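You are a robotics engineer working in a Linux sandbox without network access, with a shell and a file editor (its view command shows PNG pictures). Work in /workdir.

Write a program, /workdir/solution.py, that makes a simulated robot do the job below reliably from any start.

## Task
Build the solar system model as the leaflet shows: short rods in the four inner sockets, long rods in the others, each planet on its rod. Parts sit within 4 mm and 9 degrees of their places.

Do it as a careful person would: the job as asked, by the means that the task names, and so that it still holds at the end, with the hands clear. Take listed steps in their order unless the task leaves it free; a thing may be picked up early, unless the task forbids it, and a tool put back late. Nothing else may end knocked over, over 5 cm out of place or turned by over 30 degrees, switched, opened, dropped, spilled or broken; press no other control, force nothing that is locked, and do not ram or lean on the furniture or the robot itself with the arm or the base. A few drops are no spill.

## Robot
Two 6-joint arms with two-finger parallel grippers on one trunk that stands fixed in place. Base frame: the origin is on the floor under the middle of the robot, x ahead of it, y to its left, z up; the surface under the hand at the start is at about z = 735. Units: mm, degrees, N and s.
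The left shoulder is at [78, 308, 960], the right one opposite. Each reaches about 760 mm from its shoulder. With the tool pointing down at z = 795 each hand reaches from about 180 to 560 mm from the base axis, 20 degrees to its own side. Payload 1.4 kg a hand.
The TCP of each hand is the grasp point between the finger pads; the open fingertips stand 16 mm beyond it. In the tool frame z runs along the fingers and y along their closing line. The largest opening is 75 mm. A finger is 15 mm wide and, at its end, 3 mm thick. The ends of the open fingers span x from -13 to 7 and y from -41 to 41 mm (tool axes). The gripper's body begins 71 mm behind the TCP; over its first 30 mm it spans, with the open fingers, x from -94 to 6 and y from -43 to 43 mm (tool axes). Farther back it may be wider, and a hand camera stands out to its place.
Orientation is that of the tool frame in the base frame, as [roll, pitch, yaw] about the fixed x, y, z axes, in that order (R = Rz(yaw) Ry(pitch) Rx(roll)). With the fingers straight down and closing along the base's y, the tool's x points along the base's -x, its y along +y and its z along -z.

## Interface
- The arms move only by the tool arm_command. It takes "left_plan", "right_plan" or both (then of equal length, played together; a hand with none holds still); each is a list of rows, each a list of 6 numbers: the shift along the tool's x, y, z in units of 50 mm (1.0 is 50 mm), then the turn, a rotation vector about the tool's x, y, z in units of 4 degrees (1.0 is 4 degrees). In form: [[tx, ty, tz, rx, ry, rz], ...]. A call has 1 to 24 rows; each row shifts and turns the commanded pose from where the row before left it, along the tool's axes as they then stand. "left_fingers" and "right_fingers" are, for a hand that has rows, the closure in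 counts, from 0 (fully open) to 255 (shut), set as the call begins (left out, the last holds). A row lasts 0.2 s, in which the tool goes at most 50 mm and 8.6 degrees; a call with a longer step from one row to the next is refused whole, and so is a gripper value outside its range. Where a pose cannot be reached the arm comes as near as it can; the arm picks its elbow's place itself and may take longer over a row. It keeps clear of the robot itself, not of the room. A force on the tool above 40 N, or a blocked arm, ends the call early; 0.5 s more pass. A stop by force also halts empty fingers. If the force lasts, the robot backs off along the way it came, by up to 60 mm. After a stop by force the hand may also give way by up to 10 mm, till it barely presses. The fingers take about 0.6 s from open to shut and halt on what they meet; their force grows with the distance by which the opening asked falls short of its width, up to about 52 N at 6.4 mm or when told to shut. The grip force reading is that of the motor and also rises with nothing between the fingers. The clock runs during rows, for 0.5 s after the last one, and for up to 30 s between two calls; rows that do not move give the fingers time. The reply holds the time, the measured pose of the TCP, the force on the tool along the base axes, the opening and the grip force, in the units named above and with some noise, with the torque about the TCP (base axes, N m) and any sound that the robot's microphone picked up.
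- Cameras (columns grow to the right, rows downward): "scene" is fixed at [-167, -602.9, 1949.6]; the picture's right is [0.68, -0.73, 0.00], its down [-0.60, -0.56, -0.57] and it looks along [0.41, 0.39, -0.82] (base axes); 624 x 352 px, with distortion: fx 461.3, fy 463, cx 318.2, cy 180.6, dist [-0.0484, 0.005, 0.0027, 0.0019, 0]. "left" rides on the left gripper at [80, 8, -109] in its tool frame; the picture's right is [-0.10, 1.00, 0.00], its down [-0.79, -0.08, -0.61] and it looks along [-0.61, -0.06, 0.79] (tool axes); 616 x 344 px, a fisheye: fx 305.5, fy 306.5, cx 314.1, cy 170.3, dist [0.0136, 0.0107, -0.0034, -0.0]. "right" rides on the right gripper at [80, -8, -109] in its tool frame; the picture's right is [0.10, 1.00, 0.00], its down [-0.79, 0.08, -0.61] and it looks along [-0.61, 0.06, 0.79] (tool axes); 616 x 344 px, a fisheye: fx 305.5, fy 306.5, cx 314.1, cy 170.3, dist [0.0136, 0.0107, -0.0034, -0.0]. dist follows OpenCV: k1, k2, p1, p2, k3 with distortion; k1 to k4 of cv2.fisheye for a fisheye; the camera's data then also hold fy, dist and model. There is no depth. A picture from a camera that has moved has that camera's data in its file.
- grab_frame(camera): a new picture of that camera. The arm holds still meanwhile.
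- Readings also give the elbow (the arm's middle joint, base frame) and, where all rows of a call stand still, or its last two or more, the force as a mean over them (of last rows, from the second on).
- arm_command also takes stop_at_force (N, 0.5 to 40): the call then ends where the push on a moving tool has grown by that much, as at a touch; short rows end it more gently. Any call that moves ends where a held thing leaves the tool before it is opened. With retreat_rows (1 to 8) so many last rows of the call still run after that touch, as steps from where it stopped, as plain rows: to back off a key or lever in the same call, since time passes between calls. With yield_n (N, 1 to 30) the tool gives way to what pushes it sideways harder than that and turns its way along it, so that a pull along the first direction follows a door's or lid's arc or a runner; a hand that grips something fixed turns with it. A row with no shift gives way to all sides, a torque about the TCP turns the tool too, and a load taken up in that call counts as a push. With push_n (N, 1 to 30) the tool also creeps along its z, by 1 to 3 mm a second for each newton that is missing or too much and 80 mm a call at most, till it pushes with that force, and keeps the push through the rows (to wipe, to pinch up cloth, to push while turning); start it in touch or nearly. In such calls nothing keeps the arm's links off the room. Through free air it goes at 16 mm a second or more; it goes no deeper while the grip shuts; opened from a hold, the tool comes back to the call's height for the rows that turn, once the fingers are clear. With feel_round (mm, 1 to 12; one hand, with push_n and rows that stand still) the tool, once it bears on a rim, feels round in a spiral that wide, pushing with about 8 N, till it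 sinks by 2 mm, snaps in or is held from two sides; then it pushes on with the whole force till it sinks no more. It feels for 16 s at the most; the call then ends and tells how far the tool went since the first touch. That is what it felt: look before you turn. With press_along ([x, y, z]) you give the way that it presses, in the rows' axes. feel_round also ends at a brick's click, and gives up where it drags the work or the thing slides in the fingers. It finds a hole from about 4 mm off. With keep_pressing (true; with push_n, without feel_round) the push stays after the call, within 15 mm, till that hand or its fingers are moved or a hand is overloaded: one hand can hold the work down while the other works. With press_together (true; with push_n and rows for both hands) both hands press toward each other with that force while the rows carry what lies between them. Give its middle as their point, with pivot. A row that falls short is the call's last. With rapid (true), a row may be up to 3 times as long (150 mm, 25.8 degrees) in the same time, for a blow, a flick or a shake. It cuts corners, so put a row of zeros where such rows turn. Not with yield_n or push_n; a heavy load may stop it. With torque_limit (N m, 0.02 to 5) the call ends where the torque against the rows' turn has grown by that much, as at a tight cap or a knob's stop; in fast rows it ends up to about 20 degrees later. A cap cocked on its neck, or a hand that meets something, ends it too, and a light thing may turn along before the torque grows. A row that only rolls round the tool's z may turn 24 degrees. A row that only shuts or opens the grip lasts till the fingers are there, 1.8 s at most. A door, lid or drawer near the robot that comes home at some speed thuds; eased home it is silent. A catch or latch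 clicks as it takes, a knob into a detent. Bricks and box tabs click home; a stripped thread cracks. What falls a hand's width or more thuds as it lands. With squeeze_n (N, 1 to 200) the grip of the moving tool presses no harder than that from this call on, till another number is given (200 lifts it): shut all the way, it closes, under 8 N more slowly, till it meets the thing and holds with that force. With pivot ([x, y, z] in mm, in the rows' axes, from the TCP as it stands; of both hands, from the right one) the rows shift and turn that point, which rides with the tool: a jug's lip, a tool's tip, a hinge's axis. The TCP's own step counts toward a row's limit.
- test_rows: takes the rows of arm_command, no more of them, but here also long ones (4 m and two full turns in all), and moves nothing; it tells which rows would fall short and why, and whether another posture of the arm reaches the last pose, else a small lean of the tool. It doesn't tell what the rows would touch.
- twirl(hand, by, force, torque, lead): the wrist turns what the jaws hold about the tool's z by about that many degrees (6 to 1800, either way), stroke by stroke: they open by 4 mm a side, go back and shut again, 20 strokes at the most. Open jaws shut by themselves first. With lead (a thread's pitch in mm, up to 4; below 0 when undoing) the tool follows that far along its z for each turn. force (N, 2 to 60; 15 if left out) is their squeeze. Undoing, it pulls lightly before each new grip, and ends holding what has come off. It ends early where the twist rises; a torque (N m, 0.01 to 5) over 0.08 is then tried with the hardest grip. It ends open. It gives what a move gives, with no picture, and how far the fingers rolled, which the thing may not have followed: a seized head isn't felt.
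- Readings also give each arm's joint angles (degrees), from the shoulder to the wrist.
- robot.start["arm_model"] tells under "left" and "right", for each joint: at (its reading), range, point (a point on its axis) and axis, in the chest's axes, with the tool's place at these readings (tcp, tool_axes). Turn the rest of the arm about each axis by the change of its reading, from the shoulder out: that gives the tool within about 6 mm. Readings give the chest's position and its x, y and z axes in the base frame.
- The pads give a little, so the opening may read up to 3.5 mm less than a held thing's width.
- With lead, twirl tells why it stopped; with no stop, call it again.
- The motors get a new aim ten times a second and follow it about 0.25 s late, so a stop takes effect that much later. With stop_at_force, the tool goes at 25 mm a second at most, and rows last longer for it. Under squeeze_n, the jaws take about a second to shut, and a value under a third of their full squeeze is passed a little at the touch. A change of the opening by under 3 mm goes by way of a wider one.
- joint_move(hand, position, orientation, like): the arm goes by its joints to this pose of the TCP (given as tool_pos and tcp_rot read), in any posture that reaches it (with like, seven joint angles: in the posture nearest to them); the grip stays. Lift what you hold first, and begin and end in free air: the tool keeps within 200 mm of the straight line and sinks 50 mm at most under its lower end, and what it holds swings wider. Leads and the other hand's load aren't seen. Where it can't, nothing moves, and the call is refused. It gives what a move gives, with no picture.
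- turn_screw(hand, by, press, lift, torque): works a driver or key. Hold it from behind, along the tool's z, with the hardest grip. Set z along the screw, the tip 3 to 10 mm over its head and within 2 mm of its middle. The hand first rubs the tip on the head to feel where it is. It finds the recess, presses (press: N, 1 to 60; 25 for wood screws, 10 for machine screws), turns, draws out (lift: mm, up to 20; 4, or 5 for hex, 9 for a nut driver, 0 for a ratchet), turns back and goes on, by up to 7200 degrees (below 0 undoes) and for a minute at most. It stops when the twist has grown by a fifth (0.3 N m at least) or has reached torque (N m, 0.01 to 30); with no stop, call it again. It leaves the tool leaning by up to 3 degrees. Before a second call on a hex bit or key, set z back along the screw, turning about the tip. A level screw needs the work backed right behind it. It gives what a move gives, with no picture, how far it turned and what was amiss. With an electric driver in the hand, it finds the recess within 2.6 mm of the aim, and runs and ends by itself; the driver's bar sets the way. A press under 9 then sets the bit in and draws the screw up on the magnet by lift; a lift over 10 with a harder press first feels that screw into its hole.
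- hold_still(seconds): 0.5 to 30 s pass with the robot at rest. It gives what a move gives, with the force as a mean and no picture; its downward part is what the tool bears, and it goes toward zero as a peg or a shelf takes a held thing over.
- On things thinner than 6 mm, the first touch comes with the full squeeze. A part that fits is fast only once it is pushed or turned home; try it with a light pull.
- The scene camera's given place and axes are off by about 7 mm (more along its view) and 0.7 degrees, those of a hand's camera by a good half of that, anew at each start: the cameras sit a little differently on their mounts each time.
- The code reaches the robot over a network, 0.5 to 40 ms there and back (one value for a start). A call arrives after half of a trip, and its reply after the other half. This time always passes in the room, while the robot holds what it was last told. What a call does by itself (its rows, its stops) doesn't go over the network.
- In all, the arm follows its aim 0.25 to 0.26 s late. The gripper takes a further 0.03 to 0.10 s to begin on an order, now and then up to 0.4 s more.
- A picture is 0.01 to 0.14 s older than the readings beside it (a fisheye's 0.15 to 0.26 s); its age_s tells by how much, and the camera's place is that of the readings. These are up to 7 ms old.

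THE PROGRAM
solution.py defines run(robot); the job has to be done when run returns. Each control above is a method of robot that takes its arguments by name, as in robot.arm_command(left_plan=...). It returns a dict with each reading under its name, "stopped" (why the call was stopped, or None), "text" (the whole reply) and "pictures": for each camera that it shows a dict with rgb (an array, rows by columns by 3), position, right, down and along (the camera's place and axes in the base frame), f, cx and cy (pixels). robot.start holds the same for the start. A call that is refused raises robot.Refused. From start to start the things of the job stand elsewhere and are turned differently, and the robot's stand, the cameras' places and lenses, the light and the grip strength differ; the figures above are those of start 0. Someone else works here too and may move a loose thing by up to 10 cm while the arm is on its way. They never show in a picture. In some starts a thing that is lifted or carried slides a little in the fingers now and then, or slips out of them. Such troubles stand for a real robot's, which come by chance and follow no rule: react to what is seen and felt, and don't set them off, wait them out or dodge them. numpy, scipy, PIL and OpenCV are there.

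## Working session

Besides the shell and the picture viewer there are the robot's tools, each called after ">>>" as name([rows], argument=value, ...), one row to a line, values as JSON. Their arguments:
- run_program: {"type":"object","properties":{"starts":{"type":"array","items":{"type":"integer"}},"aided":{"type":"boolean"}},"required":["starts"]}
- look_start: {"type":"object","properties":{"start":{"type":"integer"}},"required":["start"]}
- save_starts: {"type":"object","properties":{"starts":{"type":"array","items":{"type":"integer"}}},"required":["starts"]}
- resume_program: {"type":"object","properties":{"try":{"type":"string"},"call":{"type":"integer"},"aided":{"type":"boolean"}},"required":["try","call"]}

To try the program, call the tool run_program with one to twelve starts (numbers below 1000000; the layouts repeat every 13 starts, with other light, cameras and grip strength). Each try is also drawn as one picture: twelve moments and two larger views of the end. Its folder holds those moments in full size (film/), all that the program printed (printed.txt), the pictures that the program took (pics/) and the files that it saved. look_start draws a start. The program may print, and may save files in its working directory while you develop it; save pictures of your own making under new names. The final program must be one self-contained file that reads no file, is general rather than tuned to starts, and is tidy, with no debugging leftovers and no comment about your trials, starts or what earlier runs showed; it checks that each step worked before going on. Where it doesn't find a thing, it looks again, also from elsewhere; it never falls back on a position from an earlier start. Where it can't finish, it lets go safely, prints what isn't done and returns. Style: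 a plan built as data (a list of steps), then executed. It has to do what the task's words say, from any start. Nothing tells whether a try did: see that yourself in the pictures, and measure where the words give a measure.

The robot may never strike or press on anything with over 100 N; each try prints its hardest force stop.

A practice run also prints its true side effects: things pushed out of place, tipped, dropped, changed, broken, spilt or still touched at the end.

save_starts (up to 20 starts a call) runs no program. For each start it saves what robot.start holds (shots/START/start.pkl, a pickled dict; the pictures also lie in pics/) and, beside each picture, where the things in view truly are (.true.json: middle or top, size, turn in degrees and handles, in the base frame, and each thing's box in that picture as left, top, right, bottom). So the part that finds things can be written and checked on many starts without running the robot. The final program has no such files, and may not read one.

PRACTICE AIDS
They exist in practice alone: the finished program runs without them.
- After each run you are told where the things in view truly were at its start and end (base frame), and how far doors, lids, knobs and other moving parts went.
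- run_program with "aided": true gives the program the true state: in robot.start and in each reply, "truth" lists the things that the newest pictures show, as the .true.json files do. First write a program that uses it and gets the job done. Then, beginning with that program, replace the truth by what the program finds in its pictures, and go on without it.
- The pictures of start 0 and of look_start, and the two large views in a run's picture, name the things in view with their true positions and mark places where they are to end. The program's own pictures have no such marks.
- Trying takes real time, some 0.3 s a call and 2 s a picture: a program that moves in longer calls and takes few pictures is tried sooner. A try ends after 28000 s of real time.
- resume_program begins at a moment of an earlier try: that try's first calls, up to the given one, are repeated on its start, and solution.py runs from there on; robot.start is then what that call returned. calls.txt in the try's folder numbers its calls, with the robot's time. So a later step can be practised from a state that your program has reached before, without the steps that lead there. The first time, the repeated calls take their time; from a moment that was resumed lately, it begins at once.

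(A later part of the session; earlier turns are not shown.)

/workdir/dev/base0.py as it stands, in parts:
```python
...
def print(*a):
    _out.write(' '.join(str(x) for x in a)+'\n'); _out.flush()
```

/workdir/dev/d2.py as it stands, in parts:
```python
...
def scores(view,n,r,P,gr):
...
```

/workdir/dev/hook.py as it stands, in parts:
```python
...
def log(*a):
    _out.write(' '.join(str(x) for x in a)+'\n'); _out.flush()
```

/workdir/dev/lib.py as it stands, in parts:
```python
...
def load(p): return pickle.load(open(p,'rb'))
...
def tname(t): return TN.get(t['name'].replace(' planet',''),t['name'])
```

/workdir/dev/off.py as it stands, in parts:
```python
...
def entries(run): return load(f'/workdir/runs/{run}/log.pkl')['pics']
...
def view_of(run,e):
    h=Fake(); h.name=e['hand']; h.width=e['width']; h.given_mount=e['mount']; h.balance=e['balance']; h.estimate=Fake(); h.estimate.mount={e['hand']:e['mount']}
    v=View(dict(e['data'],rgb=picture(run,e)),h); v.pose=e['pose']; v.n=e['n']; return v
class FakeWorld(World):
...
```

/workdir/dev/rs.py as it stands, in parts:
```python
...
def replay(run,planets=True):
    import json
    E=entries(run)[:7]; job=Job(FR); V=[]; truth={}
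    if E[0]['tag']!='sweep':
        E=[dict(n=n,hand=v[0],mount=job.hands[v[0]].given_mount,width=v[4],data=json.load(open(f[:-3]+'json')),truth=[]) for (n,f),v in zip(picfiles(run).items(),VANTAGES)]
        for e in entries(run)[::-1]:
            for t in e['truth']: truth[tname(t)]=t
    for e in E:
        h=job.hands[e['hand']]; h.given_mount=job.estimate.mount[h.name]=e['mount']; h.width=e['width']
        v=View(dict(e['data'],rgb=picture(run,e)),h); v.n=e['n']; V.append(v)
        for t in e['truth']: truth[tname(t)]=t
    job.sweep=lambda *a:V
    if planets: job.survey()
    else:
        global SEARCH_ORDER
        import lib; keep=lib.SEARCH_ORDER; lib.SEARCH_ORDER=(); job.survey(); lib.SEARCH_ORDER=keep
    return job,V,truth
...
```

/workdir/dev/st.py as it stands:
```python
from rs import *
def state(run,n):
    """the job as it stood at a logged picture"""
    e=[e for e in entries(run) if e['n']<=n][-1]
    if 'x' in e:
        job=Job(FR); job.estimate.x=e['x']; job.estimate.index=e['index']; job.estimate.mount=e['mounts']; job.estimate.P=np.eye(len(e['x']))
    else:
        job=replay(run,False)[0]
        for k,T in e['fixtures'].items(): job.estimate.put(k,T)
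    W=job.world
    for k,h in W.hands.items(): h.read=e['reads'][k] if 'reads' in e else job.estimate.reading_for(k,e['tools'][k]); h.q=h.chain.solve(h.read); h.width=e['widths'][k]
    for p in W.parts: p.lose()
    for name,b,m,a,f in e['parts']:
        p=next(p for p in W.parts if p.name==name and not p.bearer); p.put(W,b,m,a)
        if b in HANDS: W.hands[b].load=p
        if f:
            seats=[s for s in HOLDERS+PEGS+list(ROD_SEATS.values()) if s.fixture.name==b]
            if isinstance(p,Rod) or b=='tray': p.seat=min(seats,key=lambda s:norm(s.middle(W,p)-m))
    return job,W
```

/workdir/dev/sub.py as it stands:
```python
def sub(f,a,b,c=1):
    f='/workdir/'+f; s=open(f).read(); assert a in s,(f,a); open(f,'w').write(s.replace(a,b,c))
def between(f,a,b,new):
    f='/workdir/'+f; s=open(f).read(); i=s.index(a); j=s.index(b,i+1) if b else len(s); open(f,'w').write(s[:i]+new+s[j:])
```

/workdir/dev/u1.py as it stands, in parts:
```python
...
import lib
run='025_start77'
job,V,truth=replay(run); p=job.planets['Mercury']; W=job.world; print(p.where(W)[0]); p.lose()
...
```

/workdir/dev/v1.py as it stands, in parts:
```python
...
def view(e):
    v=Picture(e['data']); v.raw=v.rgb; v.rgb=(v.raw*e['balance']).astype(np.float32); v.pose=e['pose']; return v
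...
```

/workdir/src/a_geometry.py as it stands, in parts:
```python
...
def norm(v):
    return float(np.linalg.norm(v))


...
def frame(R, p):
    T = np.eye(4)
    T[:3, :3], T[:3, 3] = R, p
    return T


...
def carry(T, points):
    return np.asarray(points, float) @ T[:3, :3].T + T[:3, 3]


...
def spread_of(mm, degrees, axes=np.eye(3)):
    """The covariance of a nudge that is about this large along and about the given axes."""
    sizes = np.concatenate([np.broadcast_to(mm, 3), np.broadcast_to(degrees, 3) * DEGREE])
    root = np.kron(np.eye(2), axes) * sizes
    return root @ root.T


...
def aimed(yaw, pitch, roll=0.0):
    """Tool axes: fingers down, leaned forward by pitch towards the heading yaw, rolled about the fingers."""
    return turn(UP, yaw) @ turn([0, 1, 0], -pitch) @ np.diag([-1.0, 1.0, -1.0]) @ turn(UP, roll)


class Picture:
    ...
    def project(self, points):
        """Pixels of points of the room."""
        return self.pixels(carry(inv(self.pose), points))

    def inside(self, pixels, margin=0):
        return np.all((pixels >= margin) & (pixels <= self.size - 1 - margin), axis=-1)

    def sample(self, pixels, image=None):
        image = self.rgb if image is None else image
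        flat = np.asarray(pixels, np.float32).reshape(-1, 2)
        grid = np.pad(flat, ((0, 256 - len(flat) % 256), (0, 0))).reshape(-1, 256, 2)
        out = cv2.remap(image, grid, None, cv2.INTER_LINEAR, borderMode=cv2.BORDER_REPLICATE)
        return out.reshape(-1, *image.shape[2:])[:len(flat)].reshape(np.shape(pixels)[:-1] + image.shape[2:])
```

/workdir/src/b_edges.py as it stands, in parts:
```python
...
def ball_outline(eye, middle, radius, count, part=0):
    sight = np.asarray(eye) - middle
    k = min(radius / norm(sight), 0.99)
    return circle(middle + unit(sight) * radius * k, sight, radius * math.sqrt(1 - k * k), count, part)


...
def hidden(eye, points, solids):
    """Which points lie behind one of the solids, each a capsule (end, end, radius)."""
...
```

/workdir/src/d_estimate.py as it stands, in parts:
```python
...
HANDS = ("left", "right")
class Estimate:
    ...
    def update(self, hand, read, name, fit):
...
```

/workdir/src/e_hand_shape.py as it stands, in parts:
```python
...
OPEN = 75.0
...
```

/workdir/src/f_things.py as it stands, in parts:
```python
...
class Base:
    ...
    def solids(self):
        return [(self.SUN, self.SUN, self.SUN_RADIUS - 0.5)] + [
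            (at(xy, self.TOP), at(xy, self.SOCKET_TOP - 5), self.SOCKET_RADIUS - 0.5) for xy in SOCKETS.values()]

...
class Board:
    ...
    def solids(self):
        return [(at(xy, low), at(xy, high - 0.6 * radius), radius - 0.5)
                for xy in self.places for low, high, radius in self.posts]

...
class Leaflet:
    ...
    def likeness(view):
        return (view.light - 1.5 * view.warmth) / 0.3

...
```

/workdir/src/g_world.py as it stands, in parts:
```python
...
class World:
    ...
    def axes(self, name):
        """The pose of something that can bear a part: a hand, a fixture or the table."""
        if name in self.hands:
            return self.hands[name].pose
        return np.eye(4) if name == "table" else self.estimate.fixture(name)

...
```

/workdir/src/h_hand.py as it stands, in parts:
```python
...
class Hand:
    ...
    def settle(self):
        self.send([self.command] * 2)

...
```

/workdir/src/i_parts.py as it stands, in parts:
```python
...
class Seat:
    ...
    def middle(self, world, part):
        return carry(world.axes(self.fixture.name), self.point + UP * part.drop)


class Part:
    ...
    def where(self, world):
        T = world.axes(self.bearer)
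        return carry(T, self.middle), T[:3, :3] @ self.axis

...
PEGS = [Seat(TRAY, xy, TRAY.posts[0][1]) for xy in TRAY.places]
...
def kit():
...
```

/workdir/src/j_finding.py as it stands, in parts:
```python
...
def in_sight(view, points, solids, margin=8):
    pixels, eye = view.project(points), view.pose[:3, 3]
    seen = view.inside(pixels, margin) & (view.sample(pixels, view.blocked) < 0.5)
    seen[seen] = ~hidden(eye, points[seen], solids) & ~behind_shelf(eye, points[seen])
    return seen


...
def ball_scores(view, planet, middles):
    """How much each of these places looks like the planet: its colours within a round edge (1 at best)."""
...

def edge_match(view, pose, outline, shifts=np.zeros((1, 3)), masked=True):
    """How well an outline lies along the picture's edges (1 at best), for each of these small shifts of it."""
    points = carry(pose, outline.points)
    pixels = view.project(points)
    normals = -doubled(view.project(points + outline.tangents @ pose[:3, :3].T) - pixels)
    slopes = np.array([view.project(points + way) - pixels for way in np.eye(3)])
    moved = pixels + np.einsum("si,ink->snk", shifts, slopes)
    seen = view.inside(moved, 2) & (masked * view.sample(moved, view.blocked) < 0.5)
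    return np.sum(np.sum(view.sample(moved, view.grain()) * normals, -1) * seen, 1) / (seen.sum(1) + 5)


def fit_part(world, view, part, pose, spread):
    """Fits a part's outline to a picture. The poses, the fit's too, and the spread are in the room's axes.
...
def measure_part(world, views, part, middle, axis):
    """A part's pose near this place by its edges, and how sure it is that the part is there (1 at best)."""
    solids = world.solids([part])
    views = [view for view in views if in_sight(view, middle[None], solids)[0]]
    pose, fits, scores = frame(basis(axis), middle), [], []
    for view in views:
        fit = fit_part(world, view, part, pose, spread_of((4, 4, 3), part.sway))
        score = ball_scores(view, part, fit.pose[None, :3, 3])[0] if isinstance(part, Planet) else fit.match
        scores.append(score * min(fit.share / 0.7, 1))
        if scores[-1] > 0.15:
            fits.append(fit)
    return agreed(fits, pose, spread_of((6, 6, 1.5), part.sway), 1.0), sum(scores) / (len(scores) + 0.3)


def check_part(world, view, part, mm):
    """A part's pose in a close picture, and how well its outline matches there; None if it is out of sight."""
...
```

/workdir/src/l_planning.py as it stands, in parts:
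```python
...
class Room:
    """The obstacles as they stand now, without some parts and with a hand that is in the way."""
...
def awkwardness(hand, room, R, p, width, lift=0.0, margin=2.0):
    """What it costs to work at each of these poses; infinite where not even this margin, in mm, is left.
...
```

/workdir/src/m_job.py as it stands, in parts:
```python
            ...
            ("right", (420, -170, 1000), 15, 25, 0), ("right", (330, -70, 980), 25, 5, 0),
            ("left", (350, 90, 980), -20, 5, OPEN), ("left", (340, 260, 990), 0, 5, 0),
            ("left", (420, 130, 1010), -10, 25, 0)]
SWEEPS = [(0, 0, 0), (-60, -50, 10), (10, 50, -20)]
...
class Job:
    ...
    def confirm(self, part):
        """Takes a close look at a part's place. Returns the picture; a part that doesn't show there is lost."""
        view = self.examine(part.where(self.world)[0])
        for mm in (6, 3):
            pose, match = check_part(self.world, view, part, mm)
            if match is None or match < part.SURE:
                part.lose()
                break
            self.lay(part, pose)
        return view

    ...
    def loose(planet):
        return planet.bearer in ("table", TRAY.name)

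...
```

View /workdir/v/a.png

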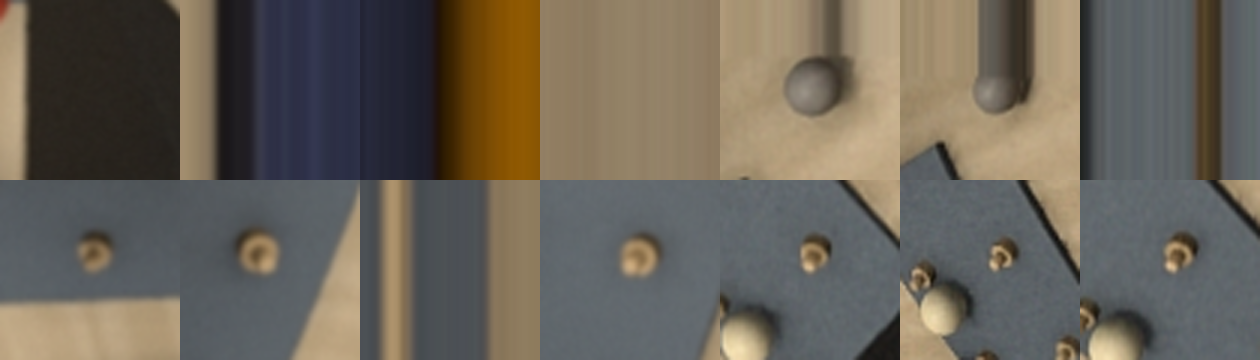

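```bash
cd /workdir/dev; cat > u2.py <<'EOF'
from st import *
import lib,sys
rows=[]
def feats(W,v,p,mm):
    pose,spread=p.pose(W),spread_of((mm,mm,1.2),p.sway)
    if not in_sight(v,pose[None,:3,3],W.solids([p]))[0]: return None
    fit=fit_part(W,v,p,pose,spread); m=fit.pose[:3,3]; match=check_part(W,v,p,mm)[1]
    pts=np.vstack([ball_outline(v.pose[:3,3],m,k*p.radius,n).points for k,n in((.15,4),(.35,10),(.55,16),(.75,22))]); px=v.project(pts)
    ok=v.inside(px,1)&(v.sample(px,v.blocked)<.5)&~hidden(v.pose[:3,3],pts,[s for s in W.solids([p]) if norm(s[1]-m)>p.radius+5]); 
    if ok.sum()<10: return None
    px=px[ok]; like=v.sample(px,p.likeness(v)); w=v.sample(px,v.warmth)
    return [match,fit.share,like.mean(),np.median(like),np.std(w),np.subtract(*np.percentile(w,[85,15])),ball_scores(v,p,m[None])[0],norm(m-v.pose[:3,3]),norm((m-pose[:3,3])[:2])]
for run in sorted(os.path.basename(x) for x in glob.glob('/workdir/runs/025_*')):
    for e in entries(run):
        if e['tag'] not in('examine',): continue
        job,W=state(run,e['n']); v=view_of(run,e); T={tname(t):np.array(t['centre']) for t in e['truth']}
        for p in job.planets.values():
            if job.loose(p) and norm(p.where(W)[0]-v.pose[:3,3])<380:
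                good=p.name not in T or norm(T[p.name]-p.where(W)[0])<14
                f=feats(W,v,p,4)
                if f: rows.append((run,e['n'],p.name,'true' if good else 'wrong',f))
        for name in ('Mercury','Venus','Mars'):
            p=job.planets[name]; keep=(p.bearer,getattr(p,'middle',None),getattr(p,'axis',None),p.seat)
            for s in PEGS:
                m=s.middle(W,p)
                if norm(m-v.pose[:3,3])<300 and all(norm(m-t)>30 for n,t in T.items()) and all(norm(m-q.where(W)[0])>30 for q in job.planets.values() if q.bearer and q is not p) and (not keep[0] or norm(m-carry(W.axes(keep[0]),keep[1]))>30) and np.random.rand()<.4:
                    p.settle(W,s); f=feats(W,v,p,6)
                    if f: rows.append((run,e['n'],name,'peg',f))
            p.bearer,p.middle,p.axis,p.seat=keep
pickle.dump(rows,open('u2.pkl','wb'))
EOF
time python3 u2.py; cat > u3.py <<'EOF'
from lib import *
R=load('u2.pkl'); names='match share likemean likemed std iqr ball dist moved'.split()
for n in kit()[1]:
  for k in('true','wrong','peg'):
    F=np.array([r[4] for r in R if r[2]==n and r[3]==k],float)
    if len(F): print(n,k,len(F),' '.join(f'{a}:'+'/'.join(f'{x:.2f}' for x in np.percentile(F[:,i],[2,10,50,90,98])) for i,a in enumerate(names[:7]) if a not in('likemed','std')))
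EOF
python3 u3.py
```

```text
Mercury true 12 match:0.88/0.88/1.00/1.03/1.04 share:0.70/0.74/0.92/1.00/1.00 likemean:0.96/0.97/0.99/1.00/1.00 iqr:0.03/0.03/0.04/0.05/0.06 ball:0.94/1.01/1.13/1.20/1.20
Mercury wrong 9 match:0.61/0.62/0.65/0.69/0.69 share:0.41/0.43/0.47/0.57/0.60 likemean:0.34/0.35/0.38/0.41/0.42 iqr:0.54/0.54/0.59/0.61/0.62 ball:0.00/0.00/0.00/0.04/0.17
Mercury peg 131 match:0.33/0.47/0.61/0.70/0.75 share:0.32/0.38/0.49/0.62/0.68 likemean:0.19/0.26/0.34/0.39/0.41 iqr:0.41/0.53/0.61/0.69/0.73 ball:0.00/0.00/0.10/0.22/0.28
Venus true 18 match:0.57/0.62/0.89/1.03/1.06 share:0.49/0.57/0.84/0.97/0.99 likemean:0.59/0.74/0.93/0.99/0.99 iqr:0.03/0.04/0.05/0.08/0.13 ball:0.22/0.33/0.77/1.31/1.42
Venus wrong 3 match:1.04/1.04/1.05/1.05/1.06 share:0.90/0.90/0.90/0.98/1.00 likemean:0.96/0.96/0.99/0.99/0.99 iqr:0.02/0.03/0.03/0.05/0.05 ball:1.28/1.30/1.37/1.38/1.38
Venus peg 114 match:0.00/0.00/0.24/0.53/0.61 share:0.31/0.38/0.47/0.54/0.65 likemean:0.03/0.05/0.09/0.13/0.17 iqr:0.51/0.59/0.64/0.69/0.73 ball:0.00/0.00/0.02/0.03/0.06
Earth true 25 match:0.38/0.88/0.96/1.03/1.04 share:0.55/0.77/0.90/1.00/1.00 likemean:0.40/0.68/0.78/0.86/0.88 iqr:0.25/0.63/1.18/1.30/1.53 ball:0.22/0.55/0.75/0.91/0.95
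Earth wrong 3 match:-0.03/0.01/0.16/0.84/0.97 share:0.48/0.49/0.56/0.91/0.98 likemean:0.45/0.49/0.69/0.78/0.80 iqr:0.01/0.02/0.05/0.74/0.87 ball:0.02/0.02/0.04/0.74/0.88
Mars true 34 match:0.97/0.99/1.05/1.07/1.07 share:0.80/0.88/1.00/1.00/1.00 likemean:0.72/0.81/0.86/0.90/0.95 iqr:0.34/0.39/0.65/0.85/0.89 ball:0.82/0.91/1.15/1.21/1.23
Mars wrong 3 match:0.77/0.78/0.84/1.02/1.05 share:0.83/0.84/0.90/0.98/1.00 likemean:0.84/0.85/0.87/0.88/0.88 iqr:0.38/0.39/0.43/0.56/0.58 ball:0.66/0.69/0.85/1.15/1.21
Mars peg 109 match:0.00/0.00/0.41/0.56/0.65 share:0.31/0.35/0.49/0.60/0.64 likemean:0.08/0.08/0.09/0.09/0.10 iqr:0.50/0.58/0.63/0.70/0.74 ball:0.00/0.00/0.03/0.04/0.04
Jupiter true 42 match:0.14/0.73/0.90/1.04/1.05 share:0.42/0.57/0.76/0.94/0.97 likemean:0.83/0.84/0.88/0.91/0.92 iqr:0.52/0.55/0.68/0.74/0.77 ball:0.09/0.32/0.65/0.92/0.98
Jupiter wrong 4 match:0.72/0.73/0.87/1.03/1.05 share:0.57/0.61/0.76/0.83/0.83 likemean:0.87/0.88/0.90/0.92/0.92 iqr:0.48/0.51/0.60/0.66/0.67 ball:0.31/0.36/0.74/0.99/1.00
Saturn true 46 match:0.96/1.00/1.06/1.07/1.10 share:0.81/0.86/0.90/0.97/0.99 likemean:0.82/0.85/0.88/0.93/0.94 iqr:0.19/0.23/0.30/0.36/0.47 ball:0.53/0.82/1.03/1.13/1.15
Saturn wrong 9 match:0.17/0.24/1.03/1.06/1.07 share:0.44/0.47/0.84/0.90/0.96 likemean:0.03/0.06/0.89/0.95/0.95 iqr:0.03/0.09/0.31/0.39/0.40 ball:0.00/0.00/0.87/1.16/1.17
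Uranus true 40 match:0.96/0.97/1.04/1.07/1.07 share:0.82/0.85/0.96/1.00/1.00 likemean:0.84/0.90/0.97/0.98/0.99 iqr:0.06/0.07/0.09/0.13/0.17 ball:0.90/1.08/1.32/1.43/1.44
Uranus wrong 4 match:1.01/1.01/1.04/1.07/1.07 share:0.86/0.87/0.92/0.98/1.00 likemean:0.94/0.95/0.98/0.99/0.99 iqr:0.08/0.08/0.11/0.14/0.14 ball:1.20/1.21/1.34/1.44/1.44
Neptune true 64 match:0.07/0.72/1.04/1.07/1.08 share:0.34/0.59/0.99/1.00/1.00 likemean:0.01/0.65/0.93/0.96/0.97 iqr:0.04/0.23/0.31/1.00/1.38 ball:0.00/0.45/1.22/1.35/1.41
real	1m4.810s
user	1m4.430s
sys	0m0.411s
```

```bash
cd /workdir/dev; cat > u4.py <<'EOF'
from st import *
import lib
for run in ('025_start77','025_start66'):
    job,V,truth=replay(run,False); W=job.world
    xs=np.arange(170,780,30); ys=np.arange(450,-620,-30)
    print('     ',' '.join(f'{abs(y)//10:2d}' for y in ys))
    for x in xs:
        P=np.array([[x,y,750.] for y in ys]); c=sum(in_sight(v,P,[],14).astype(int) for v in V)
        print(f'{x:5d}',' '.join(f'{k:2d}' if k else ' .' for k in c))
EOF
python3 u4.py
```

```text
      45 42 39 36 33 30 27 24 21 18 15 12  9  6  3  0  3  6  9 12 15 18 21 24 27 30 33 36 39 42 45 48 51 54 57 60
  170  .  .  .  .  1  1  1  1  1  1  .  .  .  .  .  .  .  .  .  1  1  2  2  2  2  2  2  2  .  .  .  .  .  .  .  .
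  200  .  .  1  1  1  1  1  1  1  1  1  .  .  .  .  .  .  .  .  .  2  2  2  2  2  2  2  2  1  1  .  .  .  .  .  .
  230  1  1  1  1  1  1  1  1  1  1  1  1  1  .  .  .  .  .  1  1  2  1  2  2  2  2  2  2  1  1  1  1  .  .  .  .
  260  1  1  1  1  1  1  1  1  1  1  1  1  1  1  .  .  .  2  2  2  2  1  1  2  2  2  2  2  1  1  1  1  1  1  1  .
  290  1  1  1  1  1  1  1  1  1  1  1  1  1  2  3  2  3  3  3  3  3  3  2  2  2  2  2  2  1  1  1  1  1  1  1  1
  320  1  1  1  1  1  1  1  1  1  1  2  2  2  3  4  4  4  3  3  3  3  3  3  2  3  2  2  2  1  1  1  1  1  1  1  1
  350  2  2  2  2  2  2  2  2  3  3  2  2  3  4  4  5  5  4  4  3  3  3  4  4  3  3  2  2  1  1  1  1  1  1  1  1
  380  2  2  2  2  2  2  3  3  3  3  4  3  3  3  5  5  5  5  5  5  5  4  4  4  4  3  3  3  2  1  1  1  1  1  1  1
  410  2  2  2  2  2  3  3  4  4  4  4  4  4  4  5  5  5  5  5  6  6  6  6  6  5  5  3  3  3  2  1  1  2  2  2  2
  440  2  2  2  3  4  4  4  4  4  4  4  4  5  5  5  5  5  5  6  6  6  6  6  6  6  6  6  5  4  3  3  3  2  2  2  2
  470  3  4  4  4  4  4  4  4  4  4  4  5  5  5  6  6  6  6  5  5  5  6  5  5  6  6  6  6  6  4  4  3  3  3  2  2
  500  4  4  4  4  4  4  4  3  4  4  5  5  5  6  6  6  7  7  6  5  4  4  4  5  6  6  6  6  6  6  4  3  3  3  3  3
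  530  4  4  4  4  4  4  4  3  4  5  6  5  6  5  6  6  7  6  6  6  5  4  4  5  5  5  5  6  6  6  5  3  3  3  3  3
  560  4  4  4  4  4  5  5  4  5  6  6  5  5  5  6  5  6  6  6  6  5  5  6  6  6  5  5  5  5  5  5  5  4  3  3  3
  590  5  5  5  5  5  5  5  5  5  5  6  4  5  5  5  5  6  6  6  6  6  5  6  6  6  6  5  6  6  6  5  5  4  5  4  4
  620  5  5  5  5  5  5  5  5  5  4  4  4  4  5  5  5  6  6  6  6  6  7  6  6  6  6  5  5  6  6  6  5  4  4  4  4
  650  5  5  5  5  5  6  5  5  4  4  3  4  4  5  5  5  6  6  6  6  6  7  7  6  6  6  5  5  6  6  6  5  4  4  4  4
  680  5  5  5  5  6  5  4  4  4  4  3  3  4  5  5  5  6  6  6  6  7  7  7  6  6  5  5  5  6  6  6  5  5  4  4  4
  710  5  5  5  6  6  4  4  4  4  3  3  3  3  5  5  5  6  6  6  7  7  7  7  7  6  5  5  5  5  6  6  6  5  4  4  4
  740  5  5  6  6  4  4  4  4  4  3  3  3  3  4  5  5  6  6  6  7  7  7  7  7  6  5  5  5  5  6  6  6  5  4  4  4
  770  6  6  6  5  4  4  4  4  3  3  3  3  3  3  4  5  6  6  7  7  7  7  7  7  6  5  5  5  5  5  6  6  5  4  4  4
      45 42 39 36 33 30 27 24 21 18 15 12  9  6  3  0  3  6  9 12 15 18 21 24 27 30 33 36 39 42 45 48 51 54 57 60
  170  .  .  .  1  1  1  1  1  1  1  1  1  .  .  .  .  .  .  .  .  .  1  2  2  2  2  2  2  1  .  .  .  .  .  .  .
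  200  .  1  1  1  1  1  1  1  1  1  1  1  1  .  .  .  .  .  .  .  .  1  2  2  2  2  2  2  1  1  1  .  .  .  .  .
  230  1  1  1  1  1  1  1  1  1  1  1  1  1  1  .  .  .  .  .  1  1  1  1  2  2  2  2  2  1  1  1  1  1  1  .  .
  260  1  1  1  1  1  1  1  1  1  1  1  1  1  1  1  2  1  1  2  2  3  3  2  2  2  2  2  2  1  1  1  1  1  1  1  1
  290  1  1  1  1  1  1  1  1  1  1  1  1  1  1  1  2  3  3  3  3  3  3  3  2  2  2  2  2  1  1  1  1  1  1  1  1
  320  1  1  1  1  1  1  1  1  2  2  2  1  1  2  4  4  5  4  4  3  3  3  3  3  2  2  3  2  1  1  1  1  1  1  1  1
  350  2  2  2  2  2  2  2  3  3  3  3  3  4  4  4  4  5  5  5  5  4  3  3  3  4  3  3  3  1  1  1  1  1  1  1  1
  380  2  2  2  2  2  3  3  3  3  4  4  4  5  5  4  4  5  5  5  5  5  5  6  5  5  4  3  3  3  2  1  1  1  1  2  2
  410  2  2  2  3  3  4  4  4  4  4  4  4  5  5  5  5  5  5  5  5  5  6  6  5  5  6  5  4  4  3  3  3  2  2  2  2
  440  3  4  4  4  4  4  4  4  4  4  4  5  5  5  5  5  5  6  4  6  5  5  5  5  6  6  6  6  5  3  3  3  3  3  2  2
  470  4  4  4  4  4  4  4  4  4  4  5  5  5  5  5  4  6  7  5  5  5  5  5  6  6  6  6  6  6  4  4  4  3  3  3  3
  500  4  4  4  4  4  4  4  3  4  5  5  5  5  5  5  5  6  6  6  5  5  5  5  6  6  6  6  6  6  6  4  4  4  3  3  3
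  530  4  4  4  4  4  4  4  3  5  6  6  4  5  5  5  5  6  6  6  6  5  5  6  6  6  6  7  6  6  6  5  5  4  3  3  3
  560  5  5  4  5  5  5  4  5  5  5  4  4  5  5  5  5  6  6  6  6  5  6  6  6  6  5  5  6  7  7  6  6  6  4  4  3
  590  4  4  4  4  4  5  5  4  4  5  4  4  5  5  5  5  5  6  6  6  6  6  6  6  6  5  5  6  6  6  6  6  6  5  4  4
  620  4  4  4  4  4  4  4  4  4  3  4  4  5  5  5  5  5  6  6  6  7  6  6  6  5  5  5  6  6  6  6  5  5  4  5  4
  650  4  4  4  5  5  4  4  4  4  3  3  4  5  5  5  5  5  6  6  6  7  7  6  5  5  5  5  5  6  6  6  5  5  4  4  4
  680  4  4  5  5  4  4  4  4  3  3  3  4  4  5  5  5  5  6  5  7  7  7  7  5  5  5  5  5  5  6  6  6  5  5  4  4
  710  4  5  5  4  4  4  4  3  3  3  3  3  4  5  5  5  5  5  6  7  7  7  6  5  5  5  5  5  5  6  5  5  5  5  4  4
  740  5  5  5  4  4  4  4  3  3  3  3  3  3  4  4  5  5  6  6  7  7  6  6  6  5  5  5  5  4  4  5  5  5  5  4  4
  770  5  5  4  4  4  4  3  3  3  3  3  4  4  6  5  6  5  6  6  7  6  6  5  5  5  5  5  4  4  4  5  5  5  5  4  4
```

```bash
cd /workdir/dev; cat > u5.py <<'EOF'
from st import *
import lib,copy
job,V,truth=replay('025_start77',False); W=job.world
P=np.mgrid[175:330:15,-250:200:15,750:751].reshape(3,-1).T.astype(float)
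c=sum(in_sight(v,P,[],14).astype(int) for v in V); w=np.where(c==0,3,np.where(c==1,1,.2))
out=[]
for name,v0 in (('right',V[3]),('left',V[5])):
    h=job.hands[name]; v=copy.copy(v0)
    opts=list(itertools.product(range(240,401,30),range(-60,241,40),(960,1000),range(-100,21,20),(-25,-15,-5,5,15)))
    R=np.array([aimed(o[3]*h.side,o[4]) for o in opts]); p=np.array([[o[0],o[1]*h.side,o[2]] for o in opts],float)
    cost=awkwardness(h,Room(W),R,p,OPEN)
    for i in np.flatnonzero(cost<1):
        v.pose=frame(R[i],p[i])@job.estimate.mount[name]
        s=in_sight(v,P,[],25); out.append((round(float(w@s/w.sum()),2),round(s[c==0].mean(),2),name,p[i].tolist(),opts[i][3]*h.side,opts[i][4],round(cost[i],2)))
for o in sorted(out,reverse=True)[:14]: print(o)
EOF
python3 u5.py
```

```text
(0.98, np.float64(1.0), 'left', [270.0, 220.0, 960.0], -40, 5, np.float64(0.84))
(0.97, np.float64(1.0), 'left', [360.0, 220.0, 960.0], -80, 15, np.float64(0.89))
(0.97, np.float64(1.0), 'left', [240.0, 220.0, 960.0], -60, 15, np.float64(0.35))
(0.96, np.float64(1.0), 'right', [240.0, -220.0, 960.0], 60, 15, np.float64(0.53))
(0.96, np.float64(1.0), 'left', [270.0, 220.0, 960.0], -60, 15, np.float64(0.21))
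(0.95, np.float64(1.0), 'right', [270.0, -220.0, 960.0], 60, 15, np.float64(0.36))
(0.95, np.float64(1.0), 'right', [240.0, -220.0, 960.0], 40, 15, np.float64(0.22))
(0.95, np.float64(1.0), 'left', [270.0, 180.0, 960.0], -60, 5, np.float64(0.88))
(0.95, np.float64(0.98), 'left', [240.0, 180.0, 960.0], -40, 5, np.float64(0.83))
(0.95, np.float64(0.97), 'left', [240.0, 220.0, 960.0], -20, 5, np.float64(0.97))
(0.94, np.float64(1.0), 'right', [300.0, -220.0, 960.0], 60, 15, np.float64(0.29))
(0.94, np.float64(1.0), 'left', [330.0, 220.0, 960.0], -80, 15, np.float64(0.76))
(0.94, np.float64(1.0), 'left', [240.0, 180.0, 960.0], -60, 5, np.float64(0.95))
(0.94, np.float64(0.99), 'left', [300.0, 220.0, 960.0], -60, 15, np.float64(0.16))
```

```bash
cd /workdir/dev; cat > u6.py <<'EOF'
from st import *
import lib,sys
rows=[]
def face(W,v,p,m):
    eye=v.pose[:3,3]
    pts=np.vstack([ball_outline(eye,m,k*p.radius,n).points for k,n in((.3,8),(.55,16),(.75,24))])
    ok=in_sight(v,pts,W.solids([p]),1)
    return v.sample(v.project(pts),p.likeness(v))[ok].mean() if ok.sum()>5 else np.nan, ok.mean()
for run in sorted(os.path.basename(x) for x in glob.glob('/workdir/runs/02[25]_*')):
    E=entries(run)
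    for i,e in enumerate(E):
        if e['tag'] not in('examine','pick','review','seat'): continue
        if e['tag']=='pick' and E[i-1]['tag']=='pick': continue
        if e['tag']=='seat' and any(b in HANDS for n,b,*_ in e['parts']): continue
        W=FakeWorld(e); v=view_of(run,e); T={tname(t):np.array(t['centre']) for t in e['truth']}; tcp=e['tools'][e['hand']][:3,3]
        for p in W.planets.values():
            if not p.bearer: continue
            m=p.where(W)[0]
            if e['tag'] in('pick','seat') and norm(m-tcp)>60 or e['tag']=='examine' and (norm(m-v.pose[:3,3])>380 or p.bearer=='base') or e['tag']=='review' and p.bearer!='base': continue
            if p.name in T and norm(T[p.name]-m)>18: continue
            pose,match=check_part(W,v,p,{'examine':4,'pick':5,'seat':1.5,'review':2.5}[e['tag']])
            if match is not None: rows.append((run,e['n'],p.name,e['tag'],[match,*face(W,v,p,pose[:3,3])]))
pickle.dump(rows,open('u6.pkl','wb'))
for n in kit()[1]:
  for k in ('examine','pick','seat','review'):
    F=np.array([r[4] for r in rows if r[2]==n and r[3]==k],float)
    if len(F): print(n,k,len(F),' '.join(f'{a}:'+'/'.join(f'{x:.2f}' for x in np.nanpercentile(F[:,i],[0,5,20,50])) for i,a in enumerate(('match','like','vis'))))
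EOF
time python3 u6.py
```

```text
Mercury examine 36 match:0.78/0.86/0.88/0.92 like:0.88/0.95/0.97/0.99 vis:0.75/1.00/1.00/1.00
Mercury pick 24 match:0.64/0.65/0.75/0.87 like:0.41/0.60/0.68/0.92 vis:1.00/1.00/1.00/1.00
Venus examine 40 match:0.55/0.61/0.67/0.90 like:0.50/0.73/0.78/0.92 vis:0.90/1.00/1.00/1.00
Venus pick 30 match:0.51/0.54/0.59/0.77 like:0.05/0.11/0.52/0.89 vis:1.00/1.00/1.00/1.00
Venus seat 25 match:0.53/0.67/0.70/0.73 like:0.06/0.20/0.71/0.83 vis:1.00/1.00/1.00/1.00
Venus review 34 match:0.69/0.71/0.90/0.99 like:0.49/0.73/0.84/0.88 vis:0.71/0.74/1.00/1.00
Earth examine 53 match:0.00/0.89/0.94/0.98 like:0.19/0.69/0.74/0.78 vis:0.67/1.00/1.00/1.00
Earth pick 36 match:0.64/0.71/0.84/0.94 like:0.62/0.63/0.72/0.79 vis:1.00/1.00/1.00/1.00
Earth seat 24 match:0.63/0.64/0.74/0.89 like:0.62/0.63/0.75/0.78 vis:1.00/1.00/1.00/1.00
Earth review 33 match:0.84/0.85/0.88/0.91 like:0.67/0.68/0.73/0.79 vis:0.75/0.82/1.00/1.00
Mars examine 76 match:0.82/0.98/1.00/1.05 like:0.71/0.77/0.86/0.87 vis:0.79/0.92/1.00/1.00
Mars pick 28 match:0.83/0.94/1.01/1.05 like:0.67/0.70/0.76/0.85 vis:1.00/1.00/1.00/1.00
Mars seat 24 match:0.65/0.84/0.94/1.02 like:0.72/0.78/0.87/0.89 vis:0.98/1.00/1.00/1.00
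Mars review 56 match:0.86/0.90/0.95/0.99 like:0.79/0.80/0.86/0.88 vis:0.60/0.89/0.96/1.00
Jupiter examine 87 match:0.06/0.71/0.77/0.90 like:0.82/0.84/0.86/0.88 vis:0.58/0.70/1.00/1.00
Jupiter pick 44 match:0.58/0.68/0.70/0.74 like:0.69/0.71/0.79/0.83 vis:1.00/1.00/1.00/1.00
Jupiter seat 23 match:0.64/0.65/0.68/0.70 like:0.66/0.69/0.74/0.82 vis:1.00/1.00/1.00/1.00
Jupiter review 29 match:0.89/0.90/0.93/0.97 like:0.76/0.83/0.86/0.87 vis:1.00/1.00/1.00/1.00
Saturn examine 87 match:0.94/0.97/1.01/1.05 like:0.78/0.80/0.85/0.88 vis:0.52/0.74/1.00/1.00
Saturn pick 28 match:0.91/0.93/1.01/1.03 like:0.26/0.35/0.59/0.67 vis:1.00/1.00/1.00/1.00
Saturn seat 23 match:0.89/0.91/0.93/0.96 like:0.22/0.26/0.32/0.58 vis:1.00/1.00/1.00/1.00
Saturn review 34 match:0.87/0.90/0.92/0.97 like:0.50/0.66/0.76/0.77 vis:0.52/0.61/1.00/1.00
Uranus examine 92 match:0.73/0.96/0.99/1.04 like:0.78/0.89/0.93/0.97 vis:0.58/0.92/1.00/1.00
Uranus pick 35 match:0.74/0.76/0.77/0.83 like:0.77/0.82/0.92/0.98 vis:1.00/1.00/1.00/1.00
Uranus seat 24 match:0.64/0.64/0.66/0.71 like:0.56/0.60/0.91/0.96 vis:1.00/1.00/1.00/1.00
Uranus review 28 match:0.93/0.94/0.96/1.00 like:0.90/0.93/0.94/0.96 vis:1.00/1.00/1.00/1.00
Neptune examine 120 match:0.01/0.57/0.97/1.04 like:0.01/0.64/0.88/0.93 vis:0.50/1.00/1.00/1.00
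Neptune pick 38 match:0.57/0.70/0.76/0.82 like:0.36/0.40/0.69/0.86 vis:0.92/1.00/1.00/1.00
Neptune seat 23 match:0.55/0.60/0.61/0.65 like:0.58/0.60/0.70/0.90 vis:0.96/1.00/1.00/1.00
Neptune review 27 match:1.01/1.02/1.03/1.04 like:0.81/0.84/0.88/0.91 vis:0.96/0.97/1.00/1.00
real	1m41.321s
user	1m38.816s
sys	0m1.892s
```

```bash
cd /workdir/dev; cat > u6.py <<'EOF'
from st import *
import lib,sys
rows=[]; rng=np.random.default_rng(0)
def face(W,v,p,m):
    eye=v.pose[:3,3]
    pts=np.vstack([ball_outline(eye,m,k*p.radius,n).points for k,n in((.3,8),(.55,16),(.75,24))])
    ok=in_sight(v,pts,[s for s in W.solids([p]) if norm(s[1]-m)>p.radius+5],1)
    if ok.sum()<6: return [np.nan]*4
    px=v.project(pts)[ok]; L=v.sample(px,p.likeness(v))
    logs=np.log(v.rgb+12); d=cv2.GaussianBlur(logs,(0,0),1.0)-cv2.GaussianBlur(logs,(0,0),2.5)
    return L.mean(),np.percentile(L,25),np.median(L),np.linalg.norm(v.sample(px,d),axis=1)[:24].mean()
for run in sorted(os.path.basename(x) for x in glob.glob('/workdir/runs/02[125]_*') if os.path.exists(x+'/log.pkl')):
    E=entries(run)
    for i,e in enumerate(E):
        if e['tag'] not in('examine',): continue
        W=FakeWorld(e); v=view_of(run,e); T={tname(t):np.array(t['centre']) for t in e['truth']}; tcp=e['tools'][e['hand']][:3,3]
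        P=[p.where(W)[0] for p in W.planets.values() if p.bearer]+list(T.values())
        for p in W.planets.values():
            if p.bearer:
                m=p.where(W)[0]
                if not(norm(m-v.pose[:3,3])>340 or p.bearer=='base' or p.name in T and norm(T[p.name]-m)>18):
                    pose,match=check_part(W,v,p,4)
                    if match is not None: rows.append((run,e['n'],p.name,e['tag'],[match,*face(W,v,p,pose[:3,3])]))
            if p.name in('Mercury','Venus','Mars') and p in W.parts:
                keep=dict(p.__dict__)
                for s in PEGS:
                    m=s.middle(W,p)
                    if norm(m-v.pose[:3,3])<300 and all(norm(m-t)>30 for t in P) and rng.random()<.25:
                        p.settle(W,s); pose,match=check_part(W,v,p,6)
                        if match is not None: rows.append((run,e['n'],p.name,'peg',[match,*face(W,v,p,pose[:3,3])]))
                p.__dict__.update(keep)
pickle.dump(rows,open('u6.pkl','wb'))
for n in kit()[1]:
  for k in ('examine','peg'):
    F=np.array([r[4] for r in rows if r[2]==n and r[3]==k],float)
    if len(F): print(n,k,len(F),' '.join(f'{a}:'+'/'.join(f'{x:.2f}' for x in np.nanpercentile(F[:,i],[0,5,20,50] if k!='peg' else [50,80,95,100])) for i,a in enumerate(('match','like','q25','med','rough'))))
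print([(r[:3],np.round(r[4],2)) for r in rows if r[3]=='examine' and (r[4][0]<.55 or r[4][2]<.4)])
EOF
time python3 u6.py
```

```text
Mercury examine 36 match:0.78/0.86/0.88/0.92 like:0.88/0.95/0.97/0.99 q25:0.81/0.95/0.98/0.99 med:0.93/0.98/0.99/1.00 rough:0.02/0.02/0.02/0.03
Mercury peg 141 match:0.59/0.65/0.69/0.75 like:0.37/0.43/0.46/0.49 q25:0.08/0.11/0.14/0.23 med:0.33/0.40/0.46/0.55 rough:0.17/0.20/0.22/0.28
Venus examine 40 match:0.55/0.61/0.67/0.90 like:0.50/0.73/0.78/0.92 q25:0.32/0.56/0.70/0.92 med:0.52/0.81/0.95/0.99 rough:0.01/0.01/0.01/0.02
Venus peg 153 match:0.19/0.37/0.54/0.71 like:0.07/0.11/0.13/0.22 q25:0.01/0.01/0.01/0.07 med:0.01/0.01/0.04/0.17 rough:0.08/0.10/0.14/0.22
Earth examine 53 match:0.00/0.89/0.94/0.98 like:0.19/0.69/0.74/0.78 q25:0.19/0.55/0.64/0.72 med:0.19/0.75/0.82/0.88 rough:0.01/0.05/0.07/0.09
Mars examine 76 match:0.82/0.98/1.00/1.05 like:0.71/0.77/0.86/0.87 q25:0.27/0.61/0.87/0.93 med:0.76/0.93/0.96/0.98 rough:0.03/0.05/0.07/0.09
Mars peg 147 match:0.39/0.51/0.60/0.68 like:0.09/0.09/0.09/0.11 q25:0.07/0.07/0.08/0.10 med:0.08/0.09/0.10/0.12 rough:0.12/0.15/0.18/0.21
Jupiter examine 77 match:0.06/0.70/0.77/0.90 like:0.82/0.83/0.87/0.88 q25:0.69/0.75/0.79/0.82 med:0.87/0.89/0.91/0.93 rough:0.05/0.06/0.07/0.09
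Saturn examine 81 match:0.98/1.00/1.03/1.06 like:0.78/0.82/0.85/0.88 q25:0.64/0.75/0.85/0.89 med:0.88/0.91/0.93/0.95 rough:0.02/0.03/0.03/0.05
Uranus examine 91 match:0.73/0.96/0.99/1.04 like:0.78/0.89/0.93/0.97 q25:0.66/0.88/0.93/0.97 med:0.94/0.96/0.98/0.99 rough:0.01/0.01/0.01/0.02
Neptune examine 105 match:0.01/0.60/0.97/1.04 like:0.01/0.61/0.88/0.93 q25:0.01/0.08/0.87/0.93 med:0.01/0.81/0.96/0.98 rough:0.01/0.02/0.02/0.03
[(('022_start52', 481, 'Jupiter'), array([0.27, 0.88, 0.84, 0.92, 0.1 ])), (('022_start53', 269, 'Mars'), array([1.05, 0.73, 0.28, 0.99, 0.13])), (('022_start55', 136, 'Neptune'), array([1.03, 0.64, 0.26, 0.88, 0.18])), (('022_start55', 325, 'Neptune'), array([1.05, 0.65, 0.22, 0.91, 0.16])), (('025_start66', 151, 'Mars'), array([1.04, 0.74, 0.27, 0.98, 0.1 ])), (('025_start66', 175, 'Venus'), array([0.55, 0.5 , 0.32, 0.52, 0.01])), (('025_start66', 246, 'Mars'), array([1.05, 0.71, 0.27, 0.95, 0.15])), (('025_start69', 589, 'Neptune'), array([0.57, 0.61, 0.05, 0.9 , 0.07])), (('025_start77', 167, 'Neptune'), array([0.01, 0.01, 0.01, 0.01, 0.02])), (('025_start77', 192, 'Jupiter'), array([0.16, 0.88, 0.86, 0.96, 0.09])), (('025_start77', 192, 'Neptune'), array([0.14, 0.01, 0.01, 0.01, 0.01])), (('025_start77', 217, 'Neptune'), array([0.2 , 0.41, 0.01, 0.01, 0.11])), (('025_start77', 228, 'Neptune'), array([0.44, 0.5 , 0.01, 0.66, 0.11])), (('025_start77', 257, 'Earth'), array([-0.  ,  0.19,  0.19,  0.19,  0.01])), (('025_start77', 420, 'Jupiter'), array([0.06, 0.9 , 0.85, 0.97, 0.06])), (('025_start77', 420, 'Neptune'), array([0.04, 0.01, 0.01, 0.01, 0.01]))]
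real	1m0.826s
user	1m0.407s
sys	0m0.592s
```

```bash
cd /workdir/dev; cat > /tmp/e1.py <<'EOF'
import sys; sys.path.insert(0,'/workdir/dev')
from sub import *
sub('src/j_finding.py','''def edge_match(''','''def patchy(view, part, middle):
    """Whether a planet's face would be both uneven and off its colours here, as where only a bare peg stands."""
    if isinstance(part, Rod):
        return False
    face = view.project(np.vstack([ball_outline(view.pose[:3, 3], middle, share * part.radius, count).points
                                   for share, count in ((0.15, 4), (0.35, 10), (0.55, 16), (0.75, 22))]))
    cool, warm = np.percentile(view.sample(face, view.warmth), [15, 85])
    return warm - cool > 0.3 and view.sample(face, part.likeness(view)).mean() < 0.52


def edge_match(''')
sub('src/j_finding.py','''    views = [view for view in views if in_sight(view, middle[None], solids)[0]]
    pose, fits, scores''','''    views = [view for view in views if in_sight(view, middle[None], solids, 3)[0]]
    pose, fits, scores''')
sub('src/j_finding.py','''        scores.append(score * min(fit.share / 0.7, 1))
''','''        scores.append(score * min(fit.share / 0.7, 1) * (not patchy(view, part, fit.pose[:3, 3])))
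''')
sub('src/m_job.py','''            if match is None or match < part.SURE:
''','''            if match is None or match < part.SURE or patchy(view, part, pose[:3, 3]):
''')
sub('src/m_job.py','''            ("left", (350, 90, 980), -20, 5, OPEN), ("left", (340, 260, 990), 0, 5, 0),
            ("left", (420, 130, 1010), -10, 25, 0)]''','''            ("left", (350, 90, 980), -20, 5, OPEN), ("left", (340, 260, 990), 0, 5, 0),
            ("left", (420, 130, 1010), -10, 25, 0), ("left", (280, 220, 965), -60, 15, 0)]''')
sub('dev/rs.py','''E=entries(run)[:7];''','''E=entries(run)[:8]; E=E if E[7]['tag']=='sweep' else E[:7];''')
EOF
python3 /tmp/e1.py; cat > u7.py <<'EOF'
from st import *
for run in sorted(os.path.basename(x) for x in glob.glob('/workdir/runs/02[25]_*') if os.path.exists(x+'/log.pkl')):
    job,V,truth=replay(run); W=job.world; E=entries(run); old={n:m for n,b,m,a,f in E[7]['parts']}
    print(run,' '.join(f"{n[:3]}:"+('none' if not p.bearer else f"{norm(p.where(W)[0]-old[n]):.0f}" if n in old else 'new') for n,p in job.planets.items()),flush=True)
EOF
time python3 u7.py
```

```text
022_start52 Mer:2 Ven:1 Ear:1 Mar:1 Jup:0 Sat:1 Ura:0 Nep:0
022_start53 Mer:2 Ven:0 Ear:2 Mar:0 Jup:2 Sat:0 Ura:2 Nep:2
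022_start54 Mer:1 Ven:0 Ear:1 Mar:0 Jup:1 Sat:0 Ura:1 Nep:1
022_start55 Mer:0 Ven:2 Ear:0 Mar:1 Jup:1 Sat:2 Ura:1 Nep:0
022_start56 Mer:0 Ven:0 Ear:1 Mar:1 Jup:0 Sat:1 Ura:1 Nep:0
022_start57 Mer:0 Ven:1 Ear:1 Mar:0 Jup:1 Sat:0 Ura:1 Nep:1
022_start58 Mer:0 Ven:1 Ear:1 Mar:0 Jup:0 Sat:1 Ura:1 Nep:0
022_start59 Mer:0 Ven:0 Ear:0 Mar:0 Jup:0 Sat:0 Ura:0 Nep:0
022_start61 Mer:0 Ven:1 Ear:0 Mar:1 Jup:1 Sat:0 Ura:1 Nep:0
022_start62 Mer:0 Ven:0 Ear:0 Mar:0 Jup:1 Sat:0 Ura:0 Nep:0
022_start63 Mer:1 Ven:0 Ear:0 Mar:0 Jup:1 Sat:1 Ura:0 Nep:0
022_start64 Mer:1 Ven:1 Ear:0 Mar:1 Jup:0 Sat:1 Ura:1 Nep:0
025_start65 Mer:1 Ven:1 Ear:1 Mar:1 Jup:0 Sat:1 Ura:0 Nep:0
025_start66 Mer:2 Ven:0 Ear:1 Mar:0 Jup:2 Sat:0 Ura:1 Nep:2
025_start67 Mer:1 Ven:0 Ear:1 Mar:0 Jup:1 Sat:0 Ura:1 Nep:1
025_start68 Mer:1 Ven:0 Ear:0 Mar:1 Jup:0 Sat:1 Ura:0 Nep:0
025_start69 Mer:0 Ven:0 Ear:1 Mar:1 Jup:0 Sat:1 Ura:0 Nep:0
025_start70 Mer:0 Ven:1 Ear:1 Mar:0 Jup:1 Sat:0 Ura:1 Nep:1
025_start71 Mer:0 Ven:1 Ear:1 Mar:0 Jup:0 Sat:1 Ura:1 Nep:0
025_start72 Mer:0 Ven:0 Ear:0 Mar:0 Jup:0 Sat:0 Ura:0 Nep:0
025_start73 Mer:2 Ven:0 Ear:0 Mar:0 Jup:0 Sat:0 Ura:0 Nep:0
025_start74 Mer:0 Ven:1 Ear:0 Mar:1 Jup:1 Sat:0 Ura:1 Nep:0
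025_start76 Mer:1 Ven:0 Ear:0 Mar:0 Jup:0 Sat:0 Ura:0 Nep:0
025_start77 Mer:221 Ven:1 Ear:0 Mar:1 Jup:0 Sat:1 Ura:1 Nep:0
real	6m18.461s
user	6m18.688s
sys	0m6.601s
```

```bash
cd /workdir; for d in runs/025_start*; do echo "== $d: presses $(grep -c 'press ended' $d/out.txt) setdowns $(grep -c SETDOWN $d/out.txt) inspects $(grep -c INSPECT $d/out.txt)"; grep "TROUBLE\|SECOND\|FIND\|!!\| \.\. \|SEAT False\|LOCATE" $d/out.txt | grep -v "^  16\|did not close on the Merc\|FIND Merc" | cut -c1-150; done
```

```text
== runs/025_start65: presses 32 setdowns 2 inspects 2
 507    853  SEAT False
 582   1011  FIND Saturn
== runs/025_start66: presses 31 setdowns 8 inspects 3
 291    510  SEAT False
== runs/025_start67: presses 20 setdowns 2 inspects 0
== runs/025_start68: presses 38 setdowns 12 inspects 9
 506    885  SEAT False
 651   1167  SEAT False
 795   1475  SEAT False
== runs/025_start69: presses 32 setdowns 4 inspects 3
 192    337  SEAT False
 510    890  SEAT False
== runs/025_start70: presses 20 setdowns 0 inspects 0
== runs/025_start71: presses 21 setdowns 2 inspects 2
 159    289  FIND Earth
 442    780  SEAT False
== runs/025_start72: presses 26 setdowns 5 inspects 5
 218    398  SEAT False
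== runs/025_start73: presses 19 setdowns 0 inspects 0
== runs/025_start74: presses 27 setdowns 0 inspects 0
== runs/025_start76: presses 20 setdowns 1 inspects 0
== runs/025_start77: presses 24 setdowns 6 inspects 4
 226    435  FIND Saturn
 257    485  FIND Earth
 420    754  FIND Neptune
 477    854  SEAT False
 605   1158    TROUBLE in travel the arm does not get there
 817   1560     SECOND LOOK
 832   1587    TROUBLE in look something is not where it was
 847   1614   LOCATE tray
```

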